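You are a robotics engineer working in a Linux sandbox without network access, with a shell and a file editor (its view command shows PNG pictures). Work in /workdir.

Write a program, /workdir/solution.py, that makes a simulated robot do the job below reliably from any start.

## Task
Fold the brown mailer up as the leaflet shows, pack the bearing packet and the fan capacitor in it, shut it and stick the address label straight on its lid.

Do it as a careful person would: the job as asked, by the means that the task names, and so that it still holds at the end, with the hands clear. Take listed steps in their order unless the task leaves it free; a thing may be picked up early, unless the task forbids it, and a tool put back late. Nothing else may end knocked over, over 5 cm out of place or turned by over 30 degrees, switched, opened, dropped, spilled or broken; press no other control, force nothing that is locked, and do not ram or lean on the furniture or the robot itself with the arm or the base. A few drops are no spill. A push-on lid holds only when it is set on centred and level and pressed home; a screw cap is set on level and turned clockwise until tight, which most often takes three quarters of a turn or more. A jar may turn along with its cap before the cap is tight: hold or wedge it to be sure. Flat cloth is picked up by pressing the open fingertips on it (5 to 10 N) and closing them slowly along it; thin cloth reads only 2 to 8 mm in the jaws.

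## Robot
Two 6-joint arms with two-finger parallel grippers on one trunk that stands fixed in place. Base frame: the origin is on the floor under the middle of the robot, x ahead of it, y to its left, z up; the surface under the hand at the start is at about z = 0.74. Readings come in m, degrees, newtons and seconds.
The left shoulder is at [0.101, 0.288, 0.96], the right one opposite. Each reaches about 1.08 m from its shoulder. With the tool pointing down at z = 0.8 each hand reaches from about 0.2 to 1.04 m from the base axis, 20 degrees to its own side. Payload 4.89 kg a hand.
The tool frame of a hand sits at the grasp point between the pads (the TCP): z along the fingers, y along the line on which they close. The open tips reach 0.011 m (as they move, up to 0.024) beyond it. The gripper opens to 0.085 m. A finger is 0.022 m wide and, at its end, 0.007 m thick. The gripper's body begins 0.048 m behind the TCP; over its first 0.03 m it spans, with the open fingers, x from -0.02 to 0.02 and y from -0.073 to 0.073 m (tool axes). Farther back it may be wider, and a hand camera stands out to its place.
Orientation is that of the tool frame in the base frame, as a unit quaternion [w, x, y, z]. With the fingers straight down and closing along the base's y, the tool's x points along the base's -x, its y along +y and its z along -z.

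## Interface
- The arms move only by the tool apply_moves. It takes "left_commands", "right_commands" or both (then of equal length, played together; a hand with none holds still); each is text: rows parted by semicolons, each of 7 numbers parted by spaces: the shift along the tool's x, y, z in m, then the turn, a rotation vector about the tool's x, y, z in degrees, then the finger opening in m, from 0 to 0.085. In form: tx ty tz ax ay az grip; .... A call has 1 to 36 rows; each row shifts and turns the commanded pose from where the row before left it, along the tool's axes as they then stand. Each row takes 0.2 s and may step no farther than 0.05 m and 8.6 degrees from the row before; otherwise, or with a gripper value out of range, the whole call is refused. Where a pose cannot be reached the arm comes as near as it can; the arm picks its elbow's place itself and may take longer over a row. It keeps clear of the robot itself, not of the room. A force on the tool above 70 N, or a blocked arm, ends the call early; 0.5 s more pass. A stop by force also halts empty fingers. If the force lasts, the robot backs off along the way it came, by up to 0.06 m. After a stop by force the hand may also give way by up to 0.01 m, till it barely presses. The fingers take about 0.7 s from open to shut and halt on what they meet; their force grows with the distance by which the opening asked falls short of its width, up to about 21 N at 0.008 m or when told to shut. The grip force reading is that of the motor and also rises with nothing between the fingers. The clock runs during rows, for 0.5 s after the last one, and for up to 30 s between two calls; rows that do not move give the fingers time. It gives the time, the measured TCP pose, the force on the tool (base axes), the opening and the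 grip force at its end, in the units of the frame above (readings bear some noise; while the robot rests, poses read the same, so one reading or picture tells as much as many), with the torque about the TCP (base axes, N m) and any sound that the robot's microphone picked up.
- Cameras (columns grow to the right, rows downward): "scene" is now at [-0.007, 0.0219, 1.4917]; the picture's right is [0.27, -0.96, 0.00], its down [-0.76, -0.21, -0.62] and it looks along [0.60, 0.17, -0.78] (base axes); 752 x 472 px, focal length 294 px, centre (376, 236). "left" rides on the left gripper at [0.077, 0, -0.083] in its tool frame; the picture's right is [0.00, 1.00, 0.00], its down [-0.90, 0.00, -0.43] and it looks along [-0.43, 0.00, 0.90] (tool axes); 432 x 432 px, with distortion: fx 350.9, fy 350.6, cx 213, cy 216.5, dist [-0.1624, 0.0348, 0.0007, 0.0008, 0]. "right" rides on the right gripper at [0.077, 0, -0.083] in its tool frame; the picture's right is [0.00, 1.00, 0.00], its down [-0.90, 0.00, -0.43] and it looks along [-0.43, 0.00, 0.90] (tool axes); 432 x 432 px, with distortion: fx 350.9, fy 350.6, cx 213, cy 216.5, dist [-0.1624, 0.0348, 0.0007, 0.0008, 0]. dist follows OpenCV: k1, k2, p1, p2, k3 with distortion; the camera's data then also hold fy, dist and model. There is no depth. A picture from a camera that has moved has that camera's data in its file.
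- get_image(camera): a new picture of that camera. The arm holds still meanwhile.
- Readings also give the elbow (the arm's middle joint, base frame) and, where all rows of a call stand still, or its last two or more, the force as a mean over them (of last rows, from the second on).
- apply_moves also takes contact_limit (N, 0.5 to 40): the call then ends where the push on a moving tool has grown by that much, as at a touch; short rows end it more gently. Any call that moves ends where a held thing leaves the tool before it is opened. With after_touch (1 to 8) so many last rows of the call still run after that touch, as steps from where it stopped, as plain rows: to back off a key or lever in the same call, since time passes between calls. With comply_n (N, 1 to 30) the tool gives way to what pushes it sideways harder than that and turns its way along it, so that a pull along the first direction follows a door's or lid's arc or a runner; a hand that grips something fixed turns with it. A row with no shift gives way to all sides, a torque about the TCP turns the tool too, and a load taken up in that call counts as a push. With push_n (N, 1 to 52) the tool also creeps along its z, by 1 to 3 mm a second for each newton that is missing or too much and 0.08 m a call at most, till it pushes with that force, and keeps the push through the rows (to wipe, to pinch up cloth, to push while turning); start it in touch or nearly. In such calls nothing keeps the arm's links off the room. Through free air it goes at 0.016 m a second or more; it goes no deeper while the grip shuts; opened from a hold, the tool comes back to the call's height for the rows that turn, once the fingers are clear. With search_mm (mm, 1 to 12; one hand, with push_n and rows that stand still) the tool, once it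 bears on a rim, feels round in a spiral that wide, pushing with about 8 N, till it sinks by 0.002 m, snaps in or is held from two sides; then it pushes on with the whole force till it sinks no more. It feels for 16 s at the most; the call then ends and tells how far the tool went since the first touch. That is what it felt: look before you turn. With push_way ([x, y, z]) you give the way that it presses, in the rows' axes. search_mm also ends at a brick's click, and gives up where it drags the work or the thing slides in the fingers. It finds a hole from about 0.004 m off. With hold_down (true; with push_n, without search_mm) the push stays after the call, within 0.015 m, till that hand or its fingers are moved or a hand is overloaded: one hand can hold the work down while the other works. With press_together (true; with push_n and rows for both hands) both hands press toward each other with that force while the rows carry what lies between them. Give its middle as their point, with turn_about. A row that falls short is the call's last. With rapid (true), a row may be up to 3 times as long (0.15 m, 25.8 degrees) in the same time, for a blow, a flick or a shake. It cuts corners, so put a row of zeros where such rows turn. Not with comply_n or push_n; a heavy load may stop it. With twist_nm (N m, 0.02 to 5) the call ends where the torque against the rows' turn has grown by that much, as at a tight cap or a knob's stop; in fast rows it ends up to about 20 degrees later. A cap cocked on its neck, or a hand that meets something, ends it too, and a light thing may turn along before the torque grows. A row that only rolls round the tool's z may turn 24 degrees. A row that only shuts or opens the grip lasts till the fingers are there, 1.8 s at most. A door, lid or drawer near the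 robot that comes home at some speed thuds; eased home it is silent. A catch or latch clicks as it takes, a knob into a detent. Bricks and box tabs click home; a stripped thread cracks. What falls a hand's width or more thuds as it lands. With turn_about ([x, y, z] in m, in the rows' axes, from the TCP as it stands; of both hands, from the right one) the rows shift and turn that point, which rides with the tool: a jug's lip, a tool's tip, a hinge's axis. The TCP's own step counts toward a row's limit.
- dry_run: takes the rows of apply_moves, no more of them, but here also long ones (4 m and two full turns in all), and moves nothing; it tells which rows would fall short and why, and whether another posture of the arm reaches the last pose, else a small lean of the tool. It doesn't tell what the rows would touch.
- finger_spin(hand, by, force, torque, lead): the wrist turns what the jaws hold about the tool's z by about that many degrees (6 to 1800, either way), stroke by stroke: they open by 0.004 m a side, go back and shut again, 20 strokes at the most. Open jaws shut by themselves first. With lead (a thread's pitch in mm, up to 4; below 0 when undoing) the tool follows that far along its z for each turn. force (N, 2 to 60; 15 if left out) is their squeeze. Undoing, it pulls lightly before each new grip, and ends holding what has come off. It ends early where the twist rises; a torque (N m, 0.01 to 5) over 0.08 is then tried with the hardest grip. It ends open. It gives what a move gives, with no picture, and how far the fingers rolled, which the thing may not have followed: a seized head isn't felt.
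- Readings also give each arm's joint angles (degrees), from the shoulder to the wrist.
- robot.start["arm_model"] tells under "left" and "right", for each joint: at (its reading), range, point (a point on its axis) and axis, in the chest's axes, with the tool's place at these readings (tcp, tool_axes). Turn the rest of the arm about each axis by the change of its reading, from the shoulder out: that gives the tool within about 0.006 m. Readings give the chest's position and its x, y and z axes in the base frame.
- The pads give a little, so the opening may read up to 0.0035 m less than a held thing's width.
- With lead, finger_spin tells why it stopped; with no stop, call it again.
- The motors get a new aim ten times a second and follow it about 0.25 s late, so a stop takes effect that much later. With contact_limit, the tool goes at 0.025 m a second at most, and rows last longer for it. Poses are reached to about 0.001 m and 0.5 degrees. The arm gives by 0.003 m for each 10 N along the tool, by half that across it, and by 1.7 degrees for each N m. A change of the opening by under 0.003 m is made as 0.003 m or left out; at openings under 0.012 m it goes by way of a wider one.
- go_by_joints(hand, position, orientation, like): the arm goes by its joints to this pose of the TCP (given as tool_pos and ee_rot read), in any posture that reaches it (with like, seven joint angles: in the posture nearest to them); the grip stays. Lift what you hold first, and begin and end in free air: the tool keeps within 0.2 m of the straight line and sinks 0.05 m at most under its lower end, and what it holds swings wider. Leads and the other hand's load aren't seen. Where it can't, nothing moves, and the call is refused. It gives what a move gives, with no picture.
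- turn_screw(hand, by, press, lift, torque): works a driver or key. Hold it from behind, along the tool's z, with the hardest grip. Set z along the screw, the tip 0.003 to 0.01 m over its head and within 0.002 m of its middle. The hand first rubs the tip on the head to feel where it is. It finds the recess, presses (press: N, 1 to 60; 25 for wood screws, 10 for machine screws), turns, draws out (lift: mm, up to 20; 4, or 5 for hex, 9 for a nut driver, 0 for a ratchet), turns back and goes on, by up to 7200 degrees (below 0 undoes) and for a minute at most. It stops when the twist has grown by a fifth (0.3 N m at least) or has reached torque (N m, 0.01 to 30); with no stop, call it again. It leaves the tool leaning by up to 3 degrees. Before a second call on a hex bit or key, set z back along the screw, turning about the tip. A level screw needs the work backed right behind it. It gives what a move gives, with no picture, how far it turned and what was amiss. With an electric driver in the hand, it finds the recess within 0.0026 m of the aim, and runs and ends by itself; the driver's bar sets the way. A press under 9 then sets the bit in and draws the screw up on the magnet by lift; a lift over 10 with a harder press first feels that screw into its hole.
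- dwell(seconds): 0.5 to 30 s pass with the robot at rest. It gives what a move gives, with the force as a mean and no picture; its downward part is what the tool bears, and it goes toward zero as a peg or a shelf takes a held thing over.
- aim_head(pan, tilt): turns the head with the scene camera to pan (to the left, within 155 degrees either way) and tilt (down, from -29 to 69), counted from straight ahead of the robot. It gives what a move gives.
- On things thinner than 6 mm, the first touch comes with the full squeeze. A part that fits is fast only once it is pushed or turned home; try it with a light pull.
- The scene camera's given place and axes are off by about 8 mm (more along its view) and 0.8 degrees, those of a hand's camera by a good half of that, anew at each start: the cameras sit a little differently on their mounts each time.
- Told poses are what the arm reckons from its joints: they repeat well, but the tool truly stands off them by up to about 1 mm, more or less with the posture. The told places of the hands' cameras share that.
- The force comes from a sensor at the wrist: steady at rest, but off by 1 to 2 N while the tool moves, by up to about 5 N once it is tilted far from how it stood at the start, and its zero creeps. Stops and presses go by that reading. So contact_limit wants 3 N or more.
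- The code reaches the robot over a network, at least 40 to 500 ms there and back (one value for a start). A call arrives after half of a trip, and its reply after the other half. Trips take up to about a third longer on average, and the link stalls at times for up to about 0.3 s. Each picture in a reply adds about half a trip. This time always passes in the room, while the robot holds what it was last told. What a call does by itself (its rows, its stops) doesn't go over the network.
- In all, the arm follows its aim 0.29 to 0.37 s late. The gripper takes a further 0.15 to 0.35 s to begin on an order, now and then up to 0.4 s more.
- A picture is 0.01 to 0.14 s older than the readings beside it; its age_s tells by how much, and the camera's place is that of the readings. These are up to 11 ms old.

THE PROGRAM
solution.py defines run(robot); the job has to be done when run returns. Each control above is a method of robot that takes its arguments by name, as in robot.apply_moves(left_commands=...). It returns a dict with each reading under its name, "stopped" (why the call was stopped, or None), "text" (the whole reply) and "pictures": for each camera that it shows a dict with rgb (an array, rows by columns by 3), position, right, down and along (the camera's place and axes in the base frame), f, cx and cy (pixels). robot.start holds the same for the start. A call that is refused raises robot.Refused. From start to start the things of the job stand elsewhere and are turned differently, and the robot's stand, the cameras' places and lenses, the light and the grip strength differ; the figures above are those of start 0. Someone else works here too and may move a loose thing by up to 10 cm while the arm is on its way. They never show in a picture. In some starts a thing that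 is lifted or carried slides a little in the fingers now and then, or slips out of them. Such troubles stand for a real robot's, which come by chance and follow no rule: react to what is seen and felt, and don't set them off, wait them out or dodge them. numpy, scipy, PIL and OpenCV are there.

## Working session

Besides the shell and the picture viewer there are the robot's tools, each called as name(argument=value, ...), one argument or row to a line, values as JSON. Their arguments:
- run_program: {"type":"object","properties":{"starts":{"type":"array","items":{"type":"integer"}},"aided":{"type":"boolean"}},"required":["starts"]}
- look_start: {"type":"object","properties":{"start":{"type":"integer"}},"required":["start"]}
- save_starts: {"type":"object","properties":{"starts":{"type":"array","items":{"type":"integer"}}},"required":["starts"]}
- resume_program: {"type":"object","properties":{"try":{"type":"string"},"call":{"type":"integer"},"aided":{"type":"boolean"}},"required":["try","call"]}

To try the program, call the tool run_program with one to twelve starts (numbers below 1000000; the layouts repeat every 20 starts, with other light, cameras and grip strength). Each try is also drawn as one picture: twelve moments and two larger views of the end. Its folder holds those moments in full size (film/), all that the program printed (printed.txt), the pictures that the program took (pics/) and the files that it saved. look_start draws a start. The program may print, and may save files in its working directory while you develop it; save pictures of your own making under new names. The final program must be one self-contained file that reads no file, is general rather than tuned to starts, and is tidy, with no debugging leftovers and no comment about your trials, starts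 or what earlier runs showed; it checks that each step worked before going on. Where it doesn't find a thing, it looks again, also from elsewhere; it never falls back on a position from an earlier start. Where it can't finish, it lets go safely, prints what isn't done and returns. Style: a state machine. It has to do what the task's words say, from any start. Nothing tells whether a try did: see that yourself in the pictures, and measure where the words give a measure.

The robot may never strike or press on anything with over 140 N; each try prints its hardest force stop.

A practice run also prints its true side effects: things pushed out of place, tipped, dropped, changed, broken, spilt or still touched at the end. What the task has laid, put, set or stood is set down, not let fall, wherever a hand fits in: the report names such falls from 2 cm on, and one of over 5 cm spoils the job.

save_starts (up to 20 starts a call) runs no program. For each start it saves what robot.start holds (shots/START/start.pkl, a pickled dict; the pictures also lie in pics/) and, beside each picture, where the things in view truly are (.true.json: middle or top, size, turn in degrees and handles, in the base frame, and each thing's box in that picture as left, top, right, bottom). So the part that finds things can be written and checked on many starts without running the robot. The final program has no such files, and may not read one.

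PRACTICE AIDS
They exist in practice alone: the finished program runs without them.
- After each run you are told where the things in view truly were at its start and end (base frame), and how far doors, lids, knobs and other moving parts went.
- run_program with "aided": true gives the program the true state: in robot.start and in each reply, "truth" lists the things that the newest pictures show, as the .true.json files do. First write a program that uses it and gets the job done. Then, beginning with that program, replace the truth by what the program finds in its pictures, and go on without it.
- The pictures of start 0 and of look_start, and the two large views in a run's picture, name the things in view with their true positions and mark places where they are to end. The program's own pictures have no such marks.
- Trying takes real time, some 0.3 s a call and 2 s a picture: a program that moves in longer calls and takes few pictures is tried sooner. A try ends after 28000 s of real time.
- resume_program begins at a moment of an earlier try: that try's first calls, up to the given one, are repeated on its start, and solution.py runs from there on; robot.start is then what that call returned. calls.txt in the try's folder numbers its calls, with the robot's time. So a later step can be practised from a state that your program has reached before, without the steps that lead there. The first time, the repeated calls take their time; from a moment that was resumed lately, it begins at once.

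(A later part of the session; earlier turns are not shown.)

```bash
cd /workdir; dev/l 'STATE|SEEN|TROUBLE|END|STOP|HEARD|SHORT|slide' | cut -c1-220
```

```text
== 039_start4
STATE survey call 0
STATE bring_to_edge call 11
   SEEN agree=0.92 depth=187.1 y=94 yaw=-74.4 err -1.1,0.7,0.6 
#16 [29] slide:950 l:-73.1,158.4,51.4 F=1,-1,0 r:73.7,-158.3,50.1 F=-0,-0,1
   SEEN agree=0.59 depth=187.3 y=94 yaw=-74.2 err -1.0,0.9,0.8 
#20 [32] slide:955 l:-74.3,159.6,8.2 F=0,-0,-0 r:74.3,-158.9,8.7 F=0,0,0
#21 [34] slide:961 l:-73.6,158.6,0.5 F=1,0,1 r:74.5,-158.5,-0.1 F=0,-1,1
#22 [35] slide:961 l:-73.7,158.5,0.4 F=0,0,0 r:74.5,-158.5,-0.1 F=0,-0,1
#23 [37] slide:961 l:-73.6,158.5,-0.4 F=-0,1,1 r:74.5,-158.6,-0.1 F=1,-1,3
#24 [43] slide:968 l:-118.6,-104.4,0.1 F=-1,-0,0 r:228.7,-61.6,-0.2 F=1,-1,0 | mailer@675,18,1,-92,0
#25 [44] slide:970 l:-75.2,157.7,59.5 F=-0,-1,1 r:73.8,-159.1,58.8 F=-0,-0,0
STATE bring_to_edge call 25
   SEEN agree=0.92 depth=121.9 y=18 yaw=-2.0 err 0.0,0.3,-0.0 
#30 [54] slide:950 l:76.7,160.2,52.0 F=-1,0,1 r:73.0,-158.4,50.9 F=0,-0,1
   SEEN agree=0.71 depth=122.3 y=18 yaw=-1.9 err 0.4,0.1,0.1 
#34 [57] slide:955 l:73.9,158.1,7.4 F=-1,0,-0 r:74.1,-159.2,7.7 F=-0,0,0
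#35 [59] slide:961 l:74.0,159.1,1.7 F=-0,-0,3 r:74.0,-158.2,1.0 F=-0,1,3
#36 [64] slide:968 l:-28.7,159.3,1.8 F=1,1,3 r:-15.4,-159.0,2.9 F=4,-0,6 | mailer@640,32,2,-102,0
#37 [66] slide:970 l:73.8,158.9,60.9 F=-0,1,-0 r:74.3,-158.3,59.4 F=-0,0,-0
STATE inspect call 37
   SEEN agree=0.78 depth=85.9 y=32 yaw=-11.5 err -1.0,-0.0,0.5 
STATE bring_to_edge call 41
   SEEN agree=0.95 depth=86.6 y=31 yaw=-11.7 err -0.4,-0.5,0.3 
TROUBLE bring_to_edge there is no room to turn the blank
STATE inspect call 48
   SEEN agree=0.79 depth=86.2 y=32 yaw=-11.5 err -0.8,-0.2,0.5 
STATE bring_to_edge call 52
   SEEN agree=0.94 depth=86.6 y=31 yaw=-11.7 err -0.3,-0.6,0.3 
TROUBLE bring_to_edge there is no room to turn the blank
STATE inspect call 59
   SEEN agree=0.81 depth=86.0 y=32 yaw=-11.6 err -1.0,-0.4,0.4 
STATE bring_to_edge call 63
   SEEN agree=0.94 depth=86.6 y=31 yaw=-11.7 err -0.3,-0.5,0.3 
TROUBLE bring_to_edge there is no room to turn the blank
STATE inspect call 70
   SEEN agree=0.81 depth=86.0 y=32 yaw=-11.6 err -1.0,-0.2,0.4 
STATE bring_to_edge call 74
   SEEN agree=0.94 depth=86.6 y=31 yaw=-11.7 err -0.4,-0.7,0.3 
TROUBLE bring_to_edge there is no room to turn the blank
STATE inspect call 81
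   SEEN agree=0.78 depth=86.0 y=32 yaw=-11.5 err -1.0,-0.4,0.5 
STATE bring_to_edge call 85
   SEEN agree=0.95 depth=86.6 y=31 yaw=-11.7 err -0.4,-0.6,0.3 
TROUBLE bring_to_edge there is no room to turn the blank
STATE inspect call 92
   SEEN agree=0.79 depth=85.9 y=32 yaw=-11.5 err -1.1,-0.5,0.5 
STATE bring_to_edge call 96
   SEEN agree=0.95 depth=86.6 y=31 yaw=-11.7 err -0.4,-0.6,0.3 
TROUBLE bring_to_edge there is no room to turn the blank
STATE inspect call 103
   SEEN agree=0.83 depth=85.9 y=32 yaw=-11.6 err -1.0,-0.3,0.4 
STATE bring_to_edge call 107
   SEEN agree=0.95 depth=86.6 y=31 yaw=-11.7 err -0.4,-0.6,0.3 
TROUBLE bring_to_edge there is no room to turn the blank
STATE inspect call 114
   SEEN agree=0.80 depth=86.0 y=32 yaw=-11.5 err -1.0,-0.3,0.5 
STATE bring_to_edge call 118
   SEEN agree=0.95 depth=86.6 y=31 yaw=-11.7 err -0.4,-0.6,0.3 
TROUBLE bring_to_edge there is no room to turn the blank
STATE inspect call 125
   SEEN agree=0.78 depth=86.1 y=32 yaw=-11.5 err -0.9,-0.3,0.5 
STATE bring_to_edge call 129
   SEEN agree=0.95 depth=86.6 y=32 yaw=-11.7 err -0.3,-0.5,0.3 
TROUBLE bring_to_edge there is no room to turn the blank
STATE inspect call 136
   SEEN agree=0.82 depth=85.9 y=32 yaw=-11.6 err -1.1,-0.2,0.4 
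STATE bring_to_edge call 140
   SEEN agree=0.93 depth=86.6 y=31 yaw=-11.7 err -0.4,-0.6,0.3 
TROUBLE bring_to_edge there is no room to turn the blank
STATE inspect call 147
   SEEN agree=0.81 depth=86.1 y=32 yaw=-11.6 err -0.9,-0.2,0.4 
END bring_to_edge {'survey': 1, 'bring_to_edge': 13, 'inspect': 11} calls 154 pics 82
```

```bash
cd /workdir; ls; ls dev dev/src; wc -l dev/src/*; cat dev/mk; cat dev/hook.py
```

```text
dev
pics
runs
shots
solution.py
start0
dev:
__pycache__
geo.py
hook.py
l
label035.py
label036.py
lib.py
lib2.py
m.py
mk
o.py
off.py
ov.py
ov0.png
ov1.png
shut033.py
src
steps.py
t_vis.py
tuck032.py
v.png
v1.png

dev/src:
a_geometry.py
b_vision.py
c_arms.py
d_plan.py
e_job.py
  185 dev/src/a_geometry.py
  226 dev/src/b_vision.py
  159 dev/src/c_arms.py
  138 dev/src/d_plan.py
  457 dev/src/e_job.py
 1165 total
#!/bin/bash
# mk [clean|resume-state-file]: builds solution.py
cd /workdir; cat dev/src/*.py > solution.py
if [ "$1" != clean ]; then cat dev/hook.py >> solution.py; [ -n "$1" ] && echo "_RESUME='$(realpath $1)'" >> solution.py; fi
python3 -m pyflakes solution.py 2>/dev/null | head; python3 -c "exec(open('/workdir/solution.py').read())"


# ================================================================ DEV HOOK
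import pickle, sys, os, traceback
_SH={'front wall':'F','back wall':'B','lid':'lid','tuck flap':'tuck','left outer wall':'Lo','left wall top':'Lt','left inner wall':'Li','right outer wall':'Ro','right wall top':'Rt','right inner wall':'Ri','left front ear':'eLF','right front ear':'eRF','left back ear':'eLB','right back ear':'eRB','left lid wing':'wL','right lid wing':'wR'}
_KEY={'F':'front','B':'back','lid':'lid','tuck':'tuck'}
for _s,_n in((1,'L'),(-1,'R')): _KEY.update({_n+'o':('outer',_s),_n+'t':('top',_s),_n+'i':('inner',_s),'e'+_n+'F':('front ear',_s),'e'+_n+'B':('back ear',_s),'w'+_n:('wing',_s)})
class _D: n=0;job=None;T={};last={};pics=0
def _log(*a):
    with open('log.txt','a') as f: print(*a,file=f)
def _f(v,n=0): return ','.join(f'{x:.{n}f}' for x in v)
def _truth(name):
    t=_D.T.get(name)
    return None if t is None else dict(x=1000*t['centre'][0],y=1000*t['centre'][1],z=1000*t['centre'][2]-740,yaw=t['yaw'],tilt=t.get('tilt',0))
def _tang(): return {_SH[k[13:]]:t['now'] for k,t in _D.T.items() if k[13:] in _SH and 'now' in t}
_call0=Arms.call
def _call(self,control,**a):
    r=_call0(self,control,**a);_D.n+=1
    for t in r.get('truth') or []: _D.T[t['name']]=t
    st=[f for f in traceback.extract_stack()[:-1] if f.name not in('call','move','travel','wait','look','rise','bear_down','go_over','<listcomp>','_call')]
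    o=f"#{_D.n} [{self.reading['clock']:.0f}] {st[-1].name}:{st[-1].lineno}"
    if control=='get_image':
        c=a['camera'];p=r['pictures'][c];_D.pics+=1
        pickle.dump((c,p,dict(_D.T),_D.job.mounts[c].copy(),st[-1].name),open(f'p{_D.n:04d}.pkl','wb'));cv2.imwrite(f'p{_D.n:04d}.png',p['rgb'][:,:,::-1])
        _log(o,'pic',c);return r
    fr=Frame.of(_D.job.mailer) if _D.job.mailer else BASE
    for s in SIDES:
        F=self.force(s)@fr.axes
        if HAND[s]+'_commands' in a or np.linalg.norm(F)>5:
            P=self.pose(s);o+=f" {HAND[s][0]}:{_f(fr.local(P.point+P.axes[:,2]*finger_length(max(P.grip,0))),1)} F={_f(F)}"+(f" w={P.grip:.1f}" if P.grip>0.3 else '')
    if r['stopped']: o+=' STOP '+r['stopped'][:70]
    if r.get('heard'): o+=' HEARD '+r['heard']
    if 'out of reach' in r['text'] or 'short' in r['text']: o+=' SHORT '+' '.join(l for l in r['text'].split('\n') if 'out of reach' in l or 'short' in l)[:160]
    ch=[]
    for k,v in _tang().items():
        if abs(v-_D.last.get(k,0))>1.5: ch.append(f'{k}={v:.0f}');_D.last[k]=v
    for n in('brown mailer','bearing packet','fan capacitor','label feeder','address label'):
        t=_truth(n)
        if t:
            v=vec(t['x'],t['y'],t['z'],t['yaw'],t['tilt'])
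            if n not in _D.last or np.abs(v-_D.last[n]).max()>1.5: ch.append(f"{n.split()[-1]}@{_f(v)}");_D.last[n]=v
    _log(o+(' | '+' '.join(ch) if ch else ''))
    with open('texts.txt','a') as f: print(o,'\n',r['text'],file=f)
    return r
Arms.call=_call
_init0=Job.__init__
def _init(self,robot):
    _init0(self,robot);_D.job=self
    for t in robot.start.get('truth') or []: _D.T[t['name']]=t
Job.__init__=_init

def _err(st):
    t=_truth('brown mailer');A=_tang()
    if t is None or not st: return ''
    return 'err '+_f((st['x']-t['x'],st['y']-t['y'],wrap(st['yaw']-t['yaw']-90)),1)+' '+' '.join(f"{k}={st.get(_KEY[k],0):.0f}/{A[k]:.0f}" for k in _KEY if k in A and abs(st.get(_KEY[k],0)-A[k])>2.5)
_fm0=Job.find_mailer
def _fm(self,views):
    try: _fm0(self,views)
    finally: _log(f'   SEEN agree={agreement(MAILER,views,self.mailer):.2f} depth={self.depth:.1f} y={self.mailer["y"]:.0f} yaw={self.mailer["yaw"]:.1f}',_err(self.mailer) or ' '.join(f"{k}={self.mailer[v]:.0f}" for k,v in _KEY.items() if v in self.mailer))
Job.find_mailer=_fm
_RESUME=None
def _wrapstate(name):
    f0=getattr(Job,name)
    def f(self):
        self.tries[name]-=1
        pickle.dump(({k:(v if k!='table' else v and v.state()) for k,v in vars(self).items() if k!='arms'},{s:tuple(p) for s,p in self.arms.aim.items()},self.arms.reading,_D.n,_D.T),open(f'state_{_D.n:04d}_{name}.pk','wb'))
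        self.tries[name]+=1
        _log(f'STATE {name} call {_D.n}')
        try: return f0(self)
        except Trouble as t: _log('TROUBLE',name,t);raise
    setattr(Job,name,f)
for _n in('survey','inspect','bring_to_edge','fold_back_wall','fold_front_wall','fold_ears','fold_side_wall','move_box','pack','fold_wings','shut_lid','stick_label','final_check'):
    if hasattr(Job,_n): _wrapstate(_n)
def run(robot):
    if _RESUME:
        d,aim,rd,_D.n,T=pickle.load(open(_RESUME,'rb'))
        robot.start={**rd,**robot.start}
        j=Job(robot);vars(j).update(d);j.table=d['table'] and Frame.of(d['table']);j.arms.aim={s:Pose(*p) for s,p in aim.items()};_D.T={**T,**_D.T}
    else: j=Job(robot)
    j.run();_log('END',j.state,dict(j.tries),'calls',_D.n,'pics',_D.pics)
```

```bash
cd /workdir; cat dev/src/a_geometry.py dev/src/b_vision.py
```

```text
"""Folds a flat mailer, packs two goods in it, shuts it and sticks a label on its lid.

Lengths are in mm, angles in degrees and forces in N. A thing's own axes are u, v and z,
with z counted up from the table. On the mailer u runs from the middle of the bottom
toward the lid and v to the left.
"""
import itertools
import re
from collections import Counter, namedtuple
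from functools import cached_property

import cv2
import numpy as np
from scipy.sparse import coo_matrix
from scipy.sparse.csgraph import dijkstra
from scipy.spatial.transform import Rotation

LEFT, RIGHT = 1, -1
SIDES = (LEFT, RIGHT)
HAND = {LEFT: "left", RIGHT: "right"}
TABLE = 740.0
ALONG, ACROSS, UP = np.eye(3)


class Trouble(Exception):
    """A step did not go as it should."""


# ---------------------------------------------------------------- geometry

def vec(*values):
    return np.array(values, float)


def cos(angle):
    return np.cos(np.radians(angle))


def sin(angle):
    return np.sin(np.radians(angle))


def wrap(angle, period=360):
    return (angle + period / 2) % period - period / 2


def rotation(vector):
    """The matrix of a rotation vector."""
    return cv2.Rodrigues(np.radians(np.asarray(vector, float)))[0]


def rotation_vector(matrix):
    return Rotation.from_matrix(matrix).as_rotvec(degrees=True)


class Frame:
    """Upright axes that stand on the table."""

    def __init__(self, x=0.0, y=0.0, yaw=0.0):
        self.origin = vec(x, y, TABLE)
        self.yaw = yaw
        self.axes = rotation(UP * yaw)

    @classmethod
    def of(cls, state):
        return cls(state["x"], state["y"], state["yaw"])

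    def point(self, local):
        return self.origin + np.asarray(local, float) @ self.axes.T

    def local(self, point):
        return (point - self.origin) @ self.axes

    def state(self, u=0.0, v=0.0, yaw=0.0):
        """The place in the base frame of a thing that lies at u, v and is turned by yaw in this frame."""
        x, y, _ = self.point((u, v, 0))
        return {"x": x, "y": y, "yaw": wrap(self.yaw + yaw)}

    def place_of(self, state):
        """The inverse of `state`."""
        return vec(*self.local(Frame.of(state).origin)[:2], wrap(state["yaw"] - self.yaw))


# ---------------------------------------------------------------- the things

Panel = namedtuple("Panel", "outline parent hinge axis", defaults=(None, None, None))


def symmetric(points):
    return points + [(u, -v) for u, v in reversed(points)]


def rectangle(length, width):
    return symmetric([(-length / 2, width / 2), (length / 2, width / 2)])


CARD = 3.0
HALF_DEPTH, HALF_WIDTH = 61.6, 98.2
WALL, LID, TUCK = 63.0, 119.7, 55.7
EAR_HINGE, EAR_END, WING_HINGE = 95.0, 151.0, 87.0
LID_HINGE = vec(63.0, 0, 64.6)
BOX_TOP = 66.0


def mailer_panels():
    """The blank's panels as they lie flat; those that come in pairs are named with their side."""
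    panels = {
        "bottom": Panel(rectangle(2 * HALF_DEPTH, 2 * HALF_WIDTH)),
        "front": Panel(symmetric([(-122, 96), (-HALF_DEPTH, 96)]), "bottom", -HALF_DEPTH * ALONG, ACROSS),
        "back": Panel(symmetric([(HALF_DEPTH, 96), (124.6, 96)]), "bottom", HALF_DEPTH * ALONG, -ACROSS),
        "lid": Panel(symmetric([(124.6, WING_HINGE), (244.3, WING_HINGE)]), "back", 124.6 * ALONG, -ACROSS),
        "tuck": Panel(symmetric([(244.3, 81), (282, 81), (295, 76), (300, 63)]), "lid", 244.3 * ALONG, -ACROSS),
    }
    ear = [(63, EAR_HINGE), (63, EAR_END), (105, EAR_END), (118, 127), (120.3, EAR_HINGE)]
    wing = [(128, WING_HINGE), (130.5, 97), (139, 111), (157, 126.5), (179, 139.5), (218, 139.5), (237, WING_HINGE)]
    for side in SIDES:
        for name, parent, outline in (
            ("front ear", "front", [(-u, v) for u, v in ear]),
            ("back ear", "back", ear[:2] + [(u + 1.5, v) for u, v in ear[2:]]),
            ("wing", "lid", wing),
            ("outer", "bottom", [(-HALF_DEPTH, HALF_WIDTH), (-HALF_DEPTH, 161.3),
                                 (HALF_DEPTH, 161.3), (HALF_DEPTH, HALF_WIDTH)]),
            ("top", ("outer", side), [(-58, 161.3), (-58, 168), (58, 168), (58, 161.3)]),
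            ("inner", ("top", side), [(-57.5, 168), (-54.4, 227.5), (54.4, 227.5), (57.5, 168)]),
        ):
            panels[name, side] = Panel([(u, side * v) for u, v in outline], parent,
                                       side * outline[0][1] * ACROSS, side * ALONG)
    return panels


class Shape:
    """Convex panels of one colour and thickness, joined by hinges.

    A state of it is a dict of x, y, yaw and, where they are not zero, its height z, its
    pitch and the angles of its hinges. Of each panel, the first `sides` edges are looked for.
    """

    def __init__(self, colour, thickness, spacing, panels, sides=None):
        self.colour, self.thickness, self.panels = colour, thickness, panels
        self.corners = [np.array([(u, v, z * thickness / 2) for u, v in panel.outline for z in (-1, 1)])
                        for panel in panels.values()]
        owners, points, headings = [], [], []
        for index, panel in enumerate(panels.values()):
            corners = np.array([(u, v, 0.0) for u, v in panel.outline])
            for start, end in zip(corners[:sides], np.roll(corners, -1, axis=0)):
                length = np.linalg.norm(end - start)
                count = max(1, round(length / spacing))
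                for share in (np.arange(count) + 0.5) / count:
                    owners.append(index)
                    points.append(start + share * (end - start))
                    headings.append((end - start) / length)
        self.owners, self.points, self.headings = np.array(owners), np.array(points), np.array(headings)

    def places(self, state):
        """The rotations and shifts of all panels."""
        places = {}
        for name, panel in self.panels.items():
            if panel.parent is None:
                axes = rotation(UP * state["yaw"]) @ rotation(ACROSS * state.get("pitch", 0))
                places[name] = axes, vec(state["x"], state["y"], TABLE + state.get("z", 0) + self.thickness / 2)
            else:
                axes, shift = places[panel.parent]
                fold = rotation(panel.axis * state.get(name, 0))
                places[name] = axes @ fold, shift + axes @ (panel.hinge - fold @ panel.hinge)
        return tuple(np.array(part) for part in zip(*places.values()))

    def place(self, state, owners, points):
        axes, shifts = self.places(state)
        return np.einsum("nij,nj->ni", axes[owners], points) + shifts[owners]


MAILER = Shape("card", CARD, 7, mailer_panels())
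LABEL = Shape("white", 0.2, 4, {"label": Panel(rectangle(90, 60))})
TABLE_EDGE = Shape("table", 0.0, 8, {"top": Panel([(0, -450), (0, 450), (200, 450), (200, -450)])}, sides=1)

# A good is gripped across its length, which lies along its u. Its footprint takes in the
# capacitor's terminals on either side. `berth` is its place in the box, and `lean` how far
# the wrist tips toward the lid (or away from it) to reach that place.
Good = namedtuple("Good", "shape length footprint period berth lean")
GOODS = {
    "bearing packet": Good(Shape("red", 18, 4, {"body": Panel(rectangle(52, 52))}),
                           52, rectangle(52, 52), 90, (29, 22), -18),
    "fan capacitor": Good(Shape("black", 19, 4, {"body": Panel(rectangle(55, 32))}),
                          55, rectangle(55, 50), 180, (-26, -22), 0),
}


# ---------------------------------------------------------------- vision

Colour = namedtuple("Colour", "contrast inside outside")
Outline = namedtuple("Outline", "owners points pixels normals")


class View:
    """One picture, freed of its distortion.

    `mount` holds the camera's shift and turn off its told place, and last the pixels by
    which its blur widens the card.
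    """

    def __init__(self, picture, mount):
        self.mount = mount
        self.origin = 1000 * np.array(picture["position"], float)
        self.axes = np.array([picture["right"], picture["down"], picture["along"]], float)
        self.focal = vec(picture["f"], picture.get("fy", picture["f"]))
        self.centre = vec(picture["cx"], picture["cy"])
        self.rgb = np.asarray(picture["rgb"], np.float32)
        if "dist" in picture:
            self.undistort(np.array(picture["dist"], float))
        self.size = np.array(self.rgb.shape[1::-1])

    def undistort(self, coefficients, border=30):
        def matrix():
            return np.array([[self.focal[0], 0, self.centre[0]], [0, self.focal[1], self.centre[1]], [0, 0, 1]])

        before = matrix()
        self.centre = self.centre + border
        size = tuple(length + 2 * border for length in self.rgb.shape[1::-1])
        maps = cv2.initUndistortRectifyMap(before, coefficients, None, matrix(), size, cv2.CV_32FC1)
        self.rgb = cv2.remap(self.rgb, *maps, cv2.INTER_LINEAR)

    def project(self, points):
        seen = ((points - self.origin) @ self.axes.T - self.mount[:3]) @ rotation(self.mount[3:6])
        return self.centre + self.focal * seen[..., :2] / np.maximum(seen[..., 2:], 1)

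    @staticmethod
    def sample(image, pixels):
        pixels = np.clip(pixels, -1e4, 1e4).astype(np.float32)
        return cv2.remap(image.astype(np.float32, copy=False), pixels[..., 0], pixels[..., 1], cv2.INTER_LINEAR)

    @cached_property
    def colours(self):
        """For each colour: a picture that steps down at a thing's edge, and what counts as in and out."""
        smooth = cv2.GaussianBlur(self.rgb, (0, 0), 0.8)
        red, green, blue = np.moveaxis(smooth + 8, -1, 0)
        warmth, blueness, redness = np.log(red / blue), np.log(blue / green), np.log(red / green)
        bluish = (warmth < -0.25) & (blueness > 0.07)
        if bluish.sum() < 500:
            bluish = warmth <= np.percentile(warmth, 2)
        table_warmth, table_blueness, level = (np.median(part[bluish]) for part in (warmth, blueness, blue))
        warmth = warmth - (table_warmth + 0.6) / 2
        brightness = np.maximum(red, blue) / level
        whiteness = np.minimum(red, blue) / level
        cool = (warmth < -0.12) & (brightness > 0.2)
        table = (warmth < -0.25) & (blueness > table_blueness - 0.14) & (brightness > 0.25)
        card = (warmth > 0.17) & (redness < 0.45) & (brightness > 0.25)
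        warm = (red - np.exp(table_warmth) * blue) / level
        tint = (blue - green) / (level * (1 - np.exp(-table_blueness)))
        return {
            "table": Colour(tint / 2, table & (tint > 0.55), ~card & (tint < 0.55)),
            "ground": Colour(tint / 2, table & (np.log(red / blue) < table_warmth + 0.25), ~table),
            "card": Colour(warm, card, cool),
            "red": Colour(warm, (redness > 0.6) & (warmth > 0.5), table | card),
            "black": Colour(-brightness, (brightness < 0.55) & (np.abs(warmth + 0.1) < 0.3), table | card),
            "white": Colour(whiteness, (whiteness > 0.85) & (np.abs(warmth) < 0.3), whiteness < 0.8),
        }

    def silhouette(self, shape, state):
        mask = np.zeros(self.rgb.shape[:2], np.uint8)
        for corners, axes, shift in zip(shape.corners, *shape.places(state)):
            pixels = np.clip(self.project(corners @ axes.T + shift), -1e4, 1e4)
            cv2.fillConvexPoly(mask, cv2.convexHull(np.round(16 * pixels).astype(np.int32)), 1, shift=4)
        return mask

    def outline(self, shape, state, margin=2.5):
        """The points of the shape that lie on its outline in this picture, with their outward normals."""
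        mask = self.silhouette(shape, state)

        def pixels_of(points):
            return self.project(shape.place(state, shape.owners, points))

        middle = pixels_of(shape.points)
        heading = pixels_of(shape.points + shape.headings) - middle
        normals = heading[:, ::-1] * (1, -1) / (np.linalg.norm(heading, axis=1, keepdims=True) + 1e-9)
        half = UP * shape.thickness / 2
        upward = np.where(np.sum((pixels_of(shape.points + half) - middle) * normals, axis=1) > 0, 1, -1)
        parts = []
        for sign in (1, -1):
            points = shape.points + sign * upward[:, None] * half
            pixels = pixels_of(points)
            across = pixels[:, None] + vec(-1, margin, 2 * margin)[:, None] * sign * normals[:, None]
            covered = self.sample(mask, across)
            keep = (covered[:, 0] > 0.5) & (covered[:, 1:].max(axis=1) < 0.5)
            keep &= np.all((pixels > 6) & (pixels < self.size - 6), axis=1)
            keep &= self.sample(self.rgb[..., 2], across).min(axis=1) > 0
            parts.append((shape.owners[keep], points[keep], pixels[keep], sign * normals[keep]))
        return Outline(*(np.concatenate(column) for column in zip(*parts)))

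    def edges(self, colour, pixels, normals, reach):
        """How far out along each normal the colour ends; nan where it does not."""
        if not len(pixels):
            return np.zeros(0)
        offsets = np.arange(-reach - 2.5, reach + 2.6, 0.5)
        across = pixels[:, None] + offsets[:, None] * normals[:, None]
        contrast, inside, outside = (self.sample(image, across) for image in self.colours[colour])
        step = contrast[:, 3:-7] - contrast[:, 7:-3]
        offsets = offsets[5:-5]
        before, peak, after = step[:, :-2], step[:, 1:-1], step[:, 2:]
        valid = (inside[:, 1:-11] > 0.4) & (outside[:, 11:-1] > 0.4)
        valid &= (peak >= before) & (peak > after) & (peak > 0.05)
        score = valid * peak / (1 + (2 * offsets[1:-1] / reach) ** 2)
        best = np.arange(len(score)), score.argmax(axis=1)
        bend = np.minimum(before[best] - 2 * peak[best] + after[best], -1e-6)
        found = offsets[1:-1][best[1]] + 0.25 * (before[best] - after[best]) / bend
        return np.where(valid[best], found, np.nan)


def search(shape, views, state, shifts, turns, blur):
    """The best match of the shape's outline among the given shifts and turns of a state."""
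    frame = Frame.of(state)
    scores = np.zeros((len(turns), len(shifts)))
    moves = np.column_stack([shifts, np.zeros(len(shifts))])[:, None]
    for view in views:
        outline = view.outline(shape, state)
        if not len(outline.pixels):
            continue
        pick = slice(None, None, len(outline.pixels) // 100 + 1)
        points = shape.place(state, outline.owners[pick], outline.points[pick])
        outward = outline.normals[pick] @ view.axes[:2]
        rays = points - view.origin
        if shape.thickness < blur and np.ptp(points[:, 2]) < blur:
            outward = outward - rays * outward[:, 2:] / rays[:, 2:]
        outward *= blur / np.linalg.norm(outward, axis=1, keepdims=True)
        _, inside, outside = view.colours[shape.colour]
        for index, turn in enumerate(turns):
            inner, outer = (
                view.project((points + sign * outward - frame.origin) @ rotation(UP * turn).T + frame.origin + moves)
                for sign in (-1, 1))
            scores[index] += np.mean(view.sample(inside, inner) * view.sample(outside, outer), axis=1)
    turn, shift = np.unravel_index(scores.argmax(), scores.shape)
    return {**state, "x": state["x"] + shifts[shift][0], "y": state["y"] + shifts[shift][1],
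            "yaw": wrap(state["yaw"] + turns[turn])}


def spot(shape, views, table):
    """The state of the patch on the table that is most like a small shape, or None if there is none."""
    cell = 4.0
    u, v = np.meshgrid(np.arange(-40, 620, cell), np.arange(-800, 800, cell), indexing="ij")
    points = table.point(np.stack([u, v, np.full_like(u, shape.thickness / 2)], axis=-1))
    corner = np.abs(shape.corners[0][0, :2])
    radii = cell * np.hypot(*np.mgrid[-25:26, -25:26])
    core = radii <= corner.min()
    ring = np.abs(radii - np.linalg.norm(corner) - 16) < 7
    scores = []
    for view in views:
        inside, outside = (cv2.filter2D(view.sample(image, view.project(points)), -1, kernel / kernel.sum())
                           for image, kernel in zip(view.colours[shape.colour][1:], (core, ring)))
        scores.append(inside * outside ** 4 * (u > 0))
    scores = np.array(scores)
    if scores.max() < 0.12:
        return None
    best = np.unravel_index(scores.argmax(), scores.shape)
    state = table.state(u[best[1:]], v[best[1:]])
    return search(shape, [views[best[0]]], state, grid(12, 12, 3), np.arange(0, 180, 10), 5)


def grid(half_x, half_y, step):
    return np.array(list(itertools.product(np.arange(-half_x, half_x + 1, step),
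                                           np.arange(-half_y, half_y + 1, step))), float)


def fit(shape, views, state, spreads, reaches=(10, 6, 4, 3, 3), mounts=()):
    """Lays the shape's outline on the edges in the views, and returns the state that does so.

    `spreads` tells which values of the state are free and how far they may be off.
    `mounts` lists cameras' mounts, each with such spreads; they are corrected in place.
    """
    state = dict(state)
    slots = [(state, name, spread) for name, spread in spreads.items()]
    slots += [(mount, index, spread) for mount, errors in mounts for index, spread in enumerate(errors)]
    for name in spreads:
        state.setdefault(name, 0.0)
    prior = np.array([holder[key] for holder, key, _ in slots], float)
    scale = np.array([spread for _, _, spread in slots], float)
    for reach in reaches:
        matches = []
        for view in views:
            outline = view.outline(shape, state)
            found = view.edges(shape.colour, outline.pixels, outline.normals, reach)
            keep = ~np.isnan(found)
            matches.append((view, Outline(*(column[keep] for column in outline)), found[keep]))

        def misses():
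            return np.concatenate([
                np.sum((view.project(shape.place(state, outline.owners, outline.points)) - outline.pixels)
                       * outline.normals, axis=1) + view.mount[6] * (shape is MAILER) - found
                for view, outline, found in matches])

        miss = misses()
        slopes = np.zeros((len(miss), len(slots)))
        for column, (holder, key, _) in enumerate(slots):
            holder[key] += 0.01
            slopes[:, column] = (misses() - miss) / 0.01
            holder[key] -= 0.01
        strayed = np.array([holder[key] for holder, key, _ in slots]) - prior
        change = np.zeros(len(slots))
        for width in (reach / 2, reach / 3, reach / 4, reach / 4):
            weighted = slopes.T / (1 + ((miss + slopes @ change) / width) ** 2) ** 2 / 4
            change = -np.linalg.solve(weighted @ slopes + np.diag(scale ** -2), weighted @ miss + strayed / scale ** 2)
        for (holder, key, _), amount in zip(slots, change):
            holder[key] += amount
    return state


def agreement(shape, views, state, tolerance=1.5):
    """The share of the shape's outline that lies on edges in the views."""
    hits = []
    for view in views:
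        outline = view.outline(shape, state)
        hits.extend(np.abs(view.edges(shape.colour, outline.pixels, outline.normals, 3)) < tolerance)
    return sum(hits) / max(len(hits), 20)
```

```bash
cd /workdir; cat dev/src/c_arms.py dev/src/d_plan.py
```

```text
# ---------------------------------------------------------------- the arms

Pose = namedtuple("Pose", "point axes grip rows", defaults=(None, None, None, 1))
DOWN = np.diag([-1.0, 1.0, -1.0])
OPEN = 85.0
PAD_HALF_WIDTH, PAD = 11.0, 6.5
CAMERA, CAMERA_TILT = vec(77, 0, -83), 25.5
EASY_YAW = 35.0


def lean(along=0.0, across=0.0, yaw=0.0):
    """A hand that points down, turned by yaw, with its wrist tipped toward +u and +v."""
    return rotation((-across, along, 0)) @ rotation(UP * yaw) @ DOWN


def lean_out(side, along=0.0, outward=0.0, yaw=0.0):
    """The same for the left side, and its mirror image for the right."""
    return lean(along, side * outward, side * yaw)


def lean_of(side, axes):
    """The three angles of `lean`, with the yaw counted the way the wrist can turn."""
    up = -axes[:, 2]
    tilt = up[:2] * np.degrees(np.arccos(np.clip(up[2], -1, 1))) / (np.linalg.norm(up[:2]) + 1e-12)
    twist = rotation((tilt[1], -tilt[0], 0)) @ axes @ DOWN
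    yaw = np.degrees(np.arctan2(twist[1, 0], twist[0, 0]))
    return vec(*tilt, wrap(yaw + side * EASY_YAW) - side * EASY_YAW)


def finger_length(grip):
    """How far the fingertips stand beyond the tool's point."""
    return np.sqrt(57.5 ** 2 - (grip / 2 - 5.5) ** 2) - 33


def tip_radius(axes, normal):
    """How far the shut fingertips reach out along a normal."""
    return PAD_HALF_WIDTH * abs(normal @ axes[:, 0]) + PAD * abs(normal @ axes[:, 1])


def tip(frame, place, axes, grip=0.0, at=(0, 0, 0), rows=1):
    """The pose that brings the point between the fingertips, plus `at` in the tool's axes, to a place."""
    return Pose(frame.point(place - axes @ (UP * finger_length(grip) + at)), frame.axes @ axes, grip, rows)


def gaze(frame, target, distance, yaw, tilt, grip=OPEN):
    """The pose in which the hand's camera looks at a place, toward yaw and tilted off the vertical."""
    turn = rotation(UP * yaw)
    axes = turn @ lean(CAMERA_TILT - tilt)
    camera = target - distance * turn @ vec(sin(tilt), 0, -cos(tilt))
    return Pose(frame.point(camera - axes @ CAMERA), frame.axes @ axes, grip)


class Arms:
    """Turns poses into rows, and keeps the newest readings and the commanded poses."""

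    ROWS_A_CALL = 36

    def __init__(self, robot):
        self.robot = robot
        self.reading = robot.start
        self.aim = {side: self.pose(side) for side in SIDES}
        self.heard = ""

    def pose(self, side):
        w, x, y, z = self.reading[f"{HAND[side]}_ee_rot"]
        return Pose(self.point(side), Rotation.from_quat([x, y, z, w]).as_matrix(), min(self.width(side), OPEN))

    def point(self, side):
        return 1000 * np.array(self.reading[f"{HAND[side]}_tool_pos"])

    def force(self, side):
        return np.array(self.reading[f"{HAND[side]}_contact_force"])

    def width(self, side):
        return 1000 * self.reading[f"{HAND[side]}_grip_width"]

    def call(self, control, **arguments):
        try:
            reply = getattr(self.robot, control)(**arguments)
        except self.robot.Refused as refusal:
            raise Trouble(f"the robot refused a call: {refusal}") from refusal
        self.reading = {**self.reading, **reply}
        self.heard += reply.get("heard") or ""
        return reply

    def wait(self, seconds):
        self.call("dwell", seconds=seconds)

    def resume_from_reading(self, side):
        self.aim[side] = self.pose(side)._replace(grip=self.aim[side].grip)

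    def steps(self, side, way, step):
        """Cuts a way into poses that are one row apart. What a pose leaves out stays as it was."""
        poses, last = [], self.aim[side]
        for pose in way:
            pose = Pose(*(old if new is None else new for old, new in zip(last, pose)))
            start, end = lean_of(side, last.axes), lean_of(side, pose.axes)
            turn = np.linalg.norm(end[:2] - start[:2]) + abs(end[2] - start[2])
            count = int(np.ceil(max(pose.rows, np.linalg.norm(pose.point - last.point) / step, turn / 8.4)))
            for share in np.arange(1, count + 1) / count:
                poses.append(Pose(last.point + share * (pose.point - last.point),
                                  lean(*(start + share * (end - start))), pose.grip))
            last = pose
        return poses

    def rows(self, side, poses):
        rows = []
        for last, pose in zip([self.aim[side]] + poses, poses):
            values = (*(pose.point - last.point) @ last.axes / 1000,
                      *rotation_vector(last.axes.T @ pose.axes), pose.grip / 1000)
            rows.append(" ".join(f"{value:.5f}" for value in values))
        return ";".join(rows)

    def move(self, ways, step=45.0, **options):
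        """Plays each hand's way, going on from its commanded pose: for moves under load.

        The robot halts when something slides out of the fingers. As card does that in
        the course of folding, the way is then taken up again.
        """
        plans = {side: self.steps(side, way, step) for side, way in ways.items()}
        while any(plans.values()):
            count = min(max(len(plan) for plan in plans.values()), self.ROWS_A_CALL)
            batch = {side: (plan + [(plan or [self.aim[side]])[-1]] * count)[:count] for side, plan in plans.items()}
            commands = {f"{HAND[side]}_commands": self.rows(side, poses) for side, poses in batch.items()}
            stopped = self.call("apply_moves", **commands, **options)["stopped"]
            if stopped:
                row = re.search(r"row (\d+)", stopped)
                count = int(np.clip(int(row.group(1)), 1, count)) if row else count
            for side, poses in batch.items():
                self.aim[side] = poses[count - 1]
                plans[side] = plans[side][count:]
                if stopped:
                    self.resume_from_reading(side)
                    plans[side] = self.steps(side, [poses[count - 1]], step) + plans[side]
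            if stopped and "left the tool" not in stopped:
                raise Trouble(stopped)

    def travel(self, ways, step=45.0, slack=6.0):
        """Plays ways that begin and end free of load, and checks that the hands got there."""
        for side in ways:
            self.resume_from_reading(side)
        self.move(ways, step)
        for side in ways:
            if np.linalg.norm(self.point(side) - self.aim[side].point) > slack:
                raise Trouble(f"the {HAND[side]} hand did not reach its place")

    def rise(self, sides, height):
        """Lifts hands straight up out of a touch."""
        for side in sides:
            self.resume_from_reading(side)
        self.move({side: [Pose(self.point(side) + UP * min(20, height), rows=2), Pose(self.point(side) + UP * height)]
                   for side in sides})

    def bear_down(self, side, force):
        """Presses down from a touch, and keeps pressing while the other hand works."""
        way = [float(part) for part in -UP @ self.aim[side].axes]
        self.move({side: [Pose(rows=5)]}, push_n=force, push_way=way, hold_down=True)


# ---------------------------------------------------------------- planning on the table

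OVERHANG_DEPTH = 25.0
BALANCE = 55.0
CORNER = vec(HALF_DEPTH + PAD_HALF_WIDTH + 1.5, EAR_END + PAD + 1.5, 0)

# Two fingertips in opposite inner corners of the blank cage it. `corners` holds the left
# and the right hand's corner, `easy` the blank's yaw at which the hands stand side by side.
Cage = namedtuple("Cage", "corners easy")
CAGES = [Cage({side: CORNER * (side * along, side * across, 0) for side in SIDES}, easy)
         for along, across, easy in ((-1, 1, -25), (1, 1, 25), (1, -1, 155), (-1, -1, 205))]
PUSH = Cage({side: CORNER * (1, side, 0) for side in SIDES}, 0)


class Site:
    """The table from above, in axes that lie on its front edge, with what stands on it."""

    CELL = 4.0
    LOW, HIGH = vec(-300, -900), vec(800, 900)

    def __init__(self, frame, views, mailer, goods):
        self.frame, self.goods = frame, goods
        u, v = np.meshgrid(*(np.arange(low, high, self.CELL) for low, high in zip(self.LOW, self.HIGH)), indexing="ij")
        points = frame.point(np.stack([u, v, 0 * u], axis=-1))
        free = u < 20
        for view in views:
            covered = cv2.dilate(view.silhouette(MAILER, mailer), np.ones((5, 5), np.uint8)) > 0
            table = view.colours["ground"].inside | covered & view.colours["card"].inside
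            free |= view.sample(table, view.project(points)) > 0.5
        for state in goods.values():
            free |= np.linalg.norm(points - Frame.of(state).origin, axis=-1) < 60
        self.standing = cv2.morphologyEx((~free).astype(np.uint8), cv2.MORPH_OPEN, np.ones((4, 4), np.uint8))

    def cells(self, places):
        return ((places[..., :2] - self.LOW) / self.CELL)[..., ::-1]

    def room(self, standing=True, goods=()):
        """A function that tells how far places are from the standing things and the named goods."""
        taken = self.standing * np.uint8(standing)
        for name in goods:
            corners = Frame.of(self.goods[name]).point([(u, v, 0) for u, v in GOODS[name].footprint])
            cv2.fillConvexPoly(taken, np.round(16 * self.cells(self.frame.local(corners))).astype(np.int32), 1, shift=4)
        distance = self.CELL * np.minimum(cv2.distanceTransform(1 - taken, cv2.DIST_L2, 5), 100)
        return lambda places: View.sample(distance, self.cells(places))


def folding_room(site, goods, across):
    """How much room is to spare for the hands if the blank is folded at these places along the edge."""
    def least(room, *zones):
        zone = np.vstack([grid(length / 2, width, 10) + (length / 2, 0) for length, width in zones])
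        return room(zone + np.column_stack([0 * across, across])[:, None]).min(axis=1)

    return np.minimum(least(site.room(), (220, 340), (340, 150)),
                      least(site.room(False, goods), (300, 240), (340, 150)))


def plan_slide(site, mailer, goods, shoulders):
    """The strokes that bring the blank before the edge, lid away from it, past the named goods.

    Each stroke is a cage and a list of the blank's states. None if there is no way.
    """
    step, turn, regrip = 12.0, 6.0, 400.0
    start = site.frame.place_of(Frame.of(mailer).state(BALANCE))
    u = start[0] + step * np.arange(min(0, np.ceil((45 - start[0]) / step)), max(1, (330 - start[0]) / step))
    v = start[1] + step * np.arange(-35, 36)
    yaws = start[2] + np.arange(0, 360, turn)
    middles = np.stack(np.meshgrid(u, v, indexing="ij"), axis=-1).reshape(-1, 1, 2)
    first = np.linalg.norm(middles[:, 0] - start[:2], axis=1).argmin()

    def placed(points, yaw):
        return middles + ((points - BALANCE * ALONG) @ rotation(UP * yaw).T)[:, :2]

    anything, standing = site.room(True, goods), site.room()
    gaps = np.array([anything(placed(MAILER.points[::3], yaw)).min(axis=1) for yaw in yaws])
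    blank_cost = np.where(gaps >= min(10, gaps[0, first] - 1), 1 + (np.maximum(35 - gaps, 0) / 10) ** 2, np.inf)
    costs = np.full((len(CAGES), *gaps.shape), np.inf)
    for (index, cage), (layer, yaw) in itertools.product(enumerate(CAGES), enumerate(yaws)):
        if abs(wrap(yaw - cage.easy)) <= 74:
            fingers = placed(np.array([cage.corners[side] for side in SIDES]), yaw)
            stretch = np.linalg.norm(fingers - [site.frame.local(shoulders[side])[:2] for side in SIDES], axis=-1)
            fits = (fingers[..., 0] > 6) & (anything(fingers) > 20) & (standing(fingers) > 65) & (stretch < 880)
            crowding = (np.maximum(110 - standing(fingers).min(axis=1), 0) / 20) ** 2
            costs[index, layer] = np.where(fits.all(axis=1), blank_cost[layer] + crowding, np.inf)
    costs = costs.reshape(len(CAGES), len(yaws), len(u), len(v))
    costs[:, :, [0, -1]] = np.where(np.isclose(u[[0, -1], None], start[0]), costs[:, :, [0, -1]], np.inf)

    nodes = np.arange(costs.size).reshape(costs.shape)
    usable = np.flatnonzero(np.isfinite(costs))
    where = np.array(np.unravel_index(usable, costs.shape))
    moves = [((0, *move), np.linalg.norm(move * vec(20, step, step)), 0)
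             for move in itertools.product((-1, 0, 1), repeat=3) if any(move)]
    moves += [((change, 0, 0, 0), 0, regrip) for change in range(1, len(CAGES))]
    links = []
    for move, length, extra in moves:
        targets = np.ravel_multi_index(where + np.array(move)[:, None], costs.shape, ("wrap", "wrap", "clip", "clip"))
        keep = np.isfinite(costs.flat[targets])
        links.append((usable[keep], targets[keep], length * costs.flat[targets[keep]] + extra))
    sources, targets, weights = (np.concatenate(column) for column in zip(*links))
    graph = coo_matrix((weights, (sources, targets)), shape=(costs.size, costs.size)).tocsr()
    totals, before, _ = dijkstra(graph, indices=nodes.reshape(len(CAGES), len(yaws), -1)[:, 0, first],
                                 return_predecessors=True, min_only=True)

    base_y = site.frame.point(np.column_stack([0 * v, v, 0 * v]))[:, 1]
    spare = folding_room(site, goods, v)
    place_cost = np.where((spare > 8) & (np.abs(base_y - 40) < 160),
                          ((base_y - 20) / 4) ** 2 + 20 * np.maximum(30 - spare, 0), np.inf)
    staged = (np.abs(wrap(yaws)) <= turn / 2)[:, None, None] & (np.abs(u - 160) <= 20)[:, None]
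    totals = np.where(staged, totals.reshape(costs.shape) + place_cost, np.inf)
    if not np.isfinite(totals.min()):
        return None
    path = [totals.argmin()]
    while before[path[-1]] >= 0:
        path.append(before[path[-1]])
    strokes = []
    for index, group in itertools.groupby(zip(*np.unravel_index(path[::-1], costs.shape)), key=lambda node: node[0]):
        states = [Frame.of(site.frame.state(u[row], v[column], yaws[layer])).state(-BALANCE)
                  for _, layer, row, column in group]
        strokes.append((CAGES[index], states))
    return strokes


def plan_parking(site, name, strokes, shoulder):
    """The nearest place for a good that is clear of the blank's way and of the folding."""
    places = grid(180, 800, 15) + (240, 0)
    way = np.vstack([MAILER.place(state, MAILER.owners, MAILER.points)[::6] for _, states in strokes for state in states])
    last = site.frame.place_of(strokes[-1][1][-1])
    way = np.vstack([site.frame.local(way)[:, :2], grid(160, 250, 20) + (160, last[1])])
    from_way = np.linalg.norm(places[:, None] - way, axis=-1).min(axis=1)
    from_others = site.room(True, [other for other in site.goods if other != name])(places[None])[0]
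    stretch = np.linalg.norm(places - site.frame.local(shoulder)[:2], axis=1)
    cost = np.linalg.norm(places - site.frame.place_of(site.goods[name])[:2], axis=1)
    cost += 10 * np.maximum(95 - from_others, 0) + 10 * np.maximum(90 - from_way, 0)
    cost[(from_way < 55) | (from_others < 55) | (stretch > 850) | (stretch < 400)] = np.inf
    if not np.isfinite(cost.min()):
        raise Trouble(f"there is no free place for the {name}")
    return places[cost.argmin()]
```

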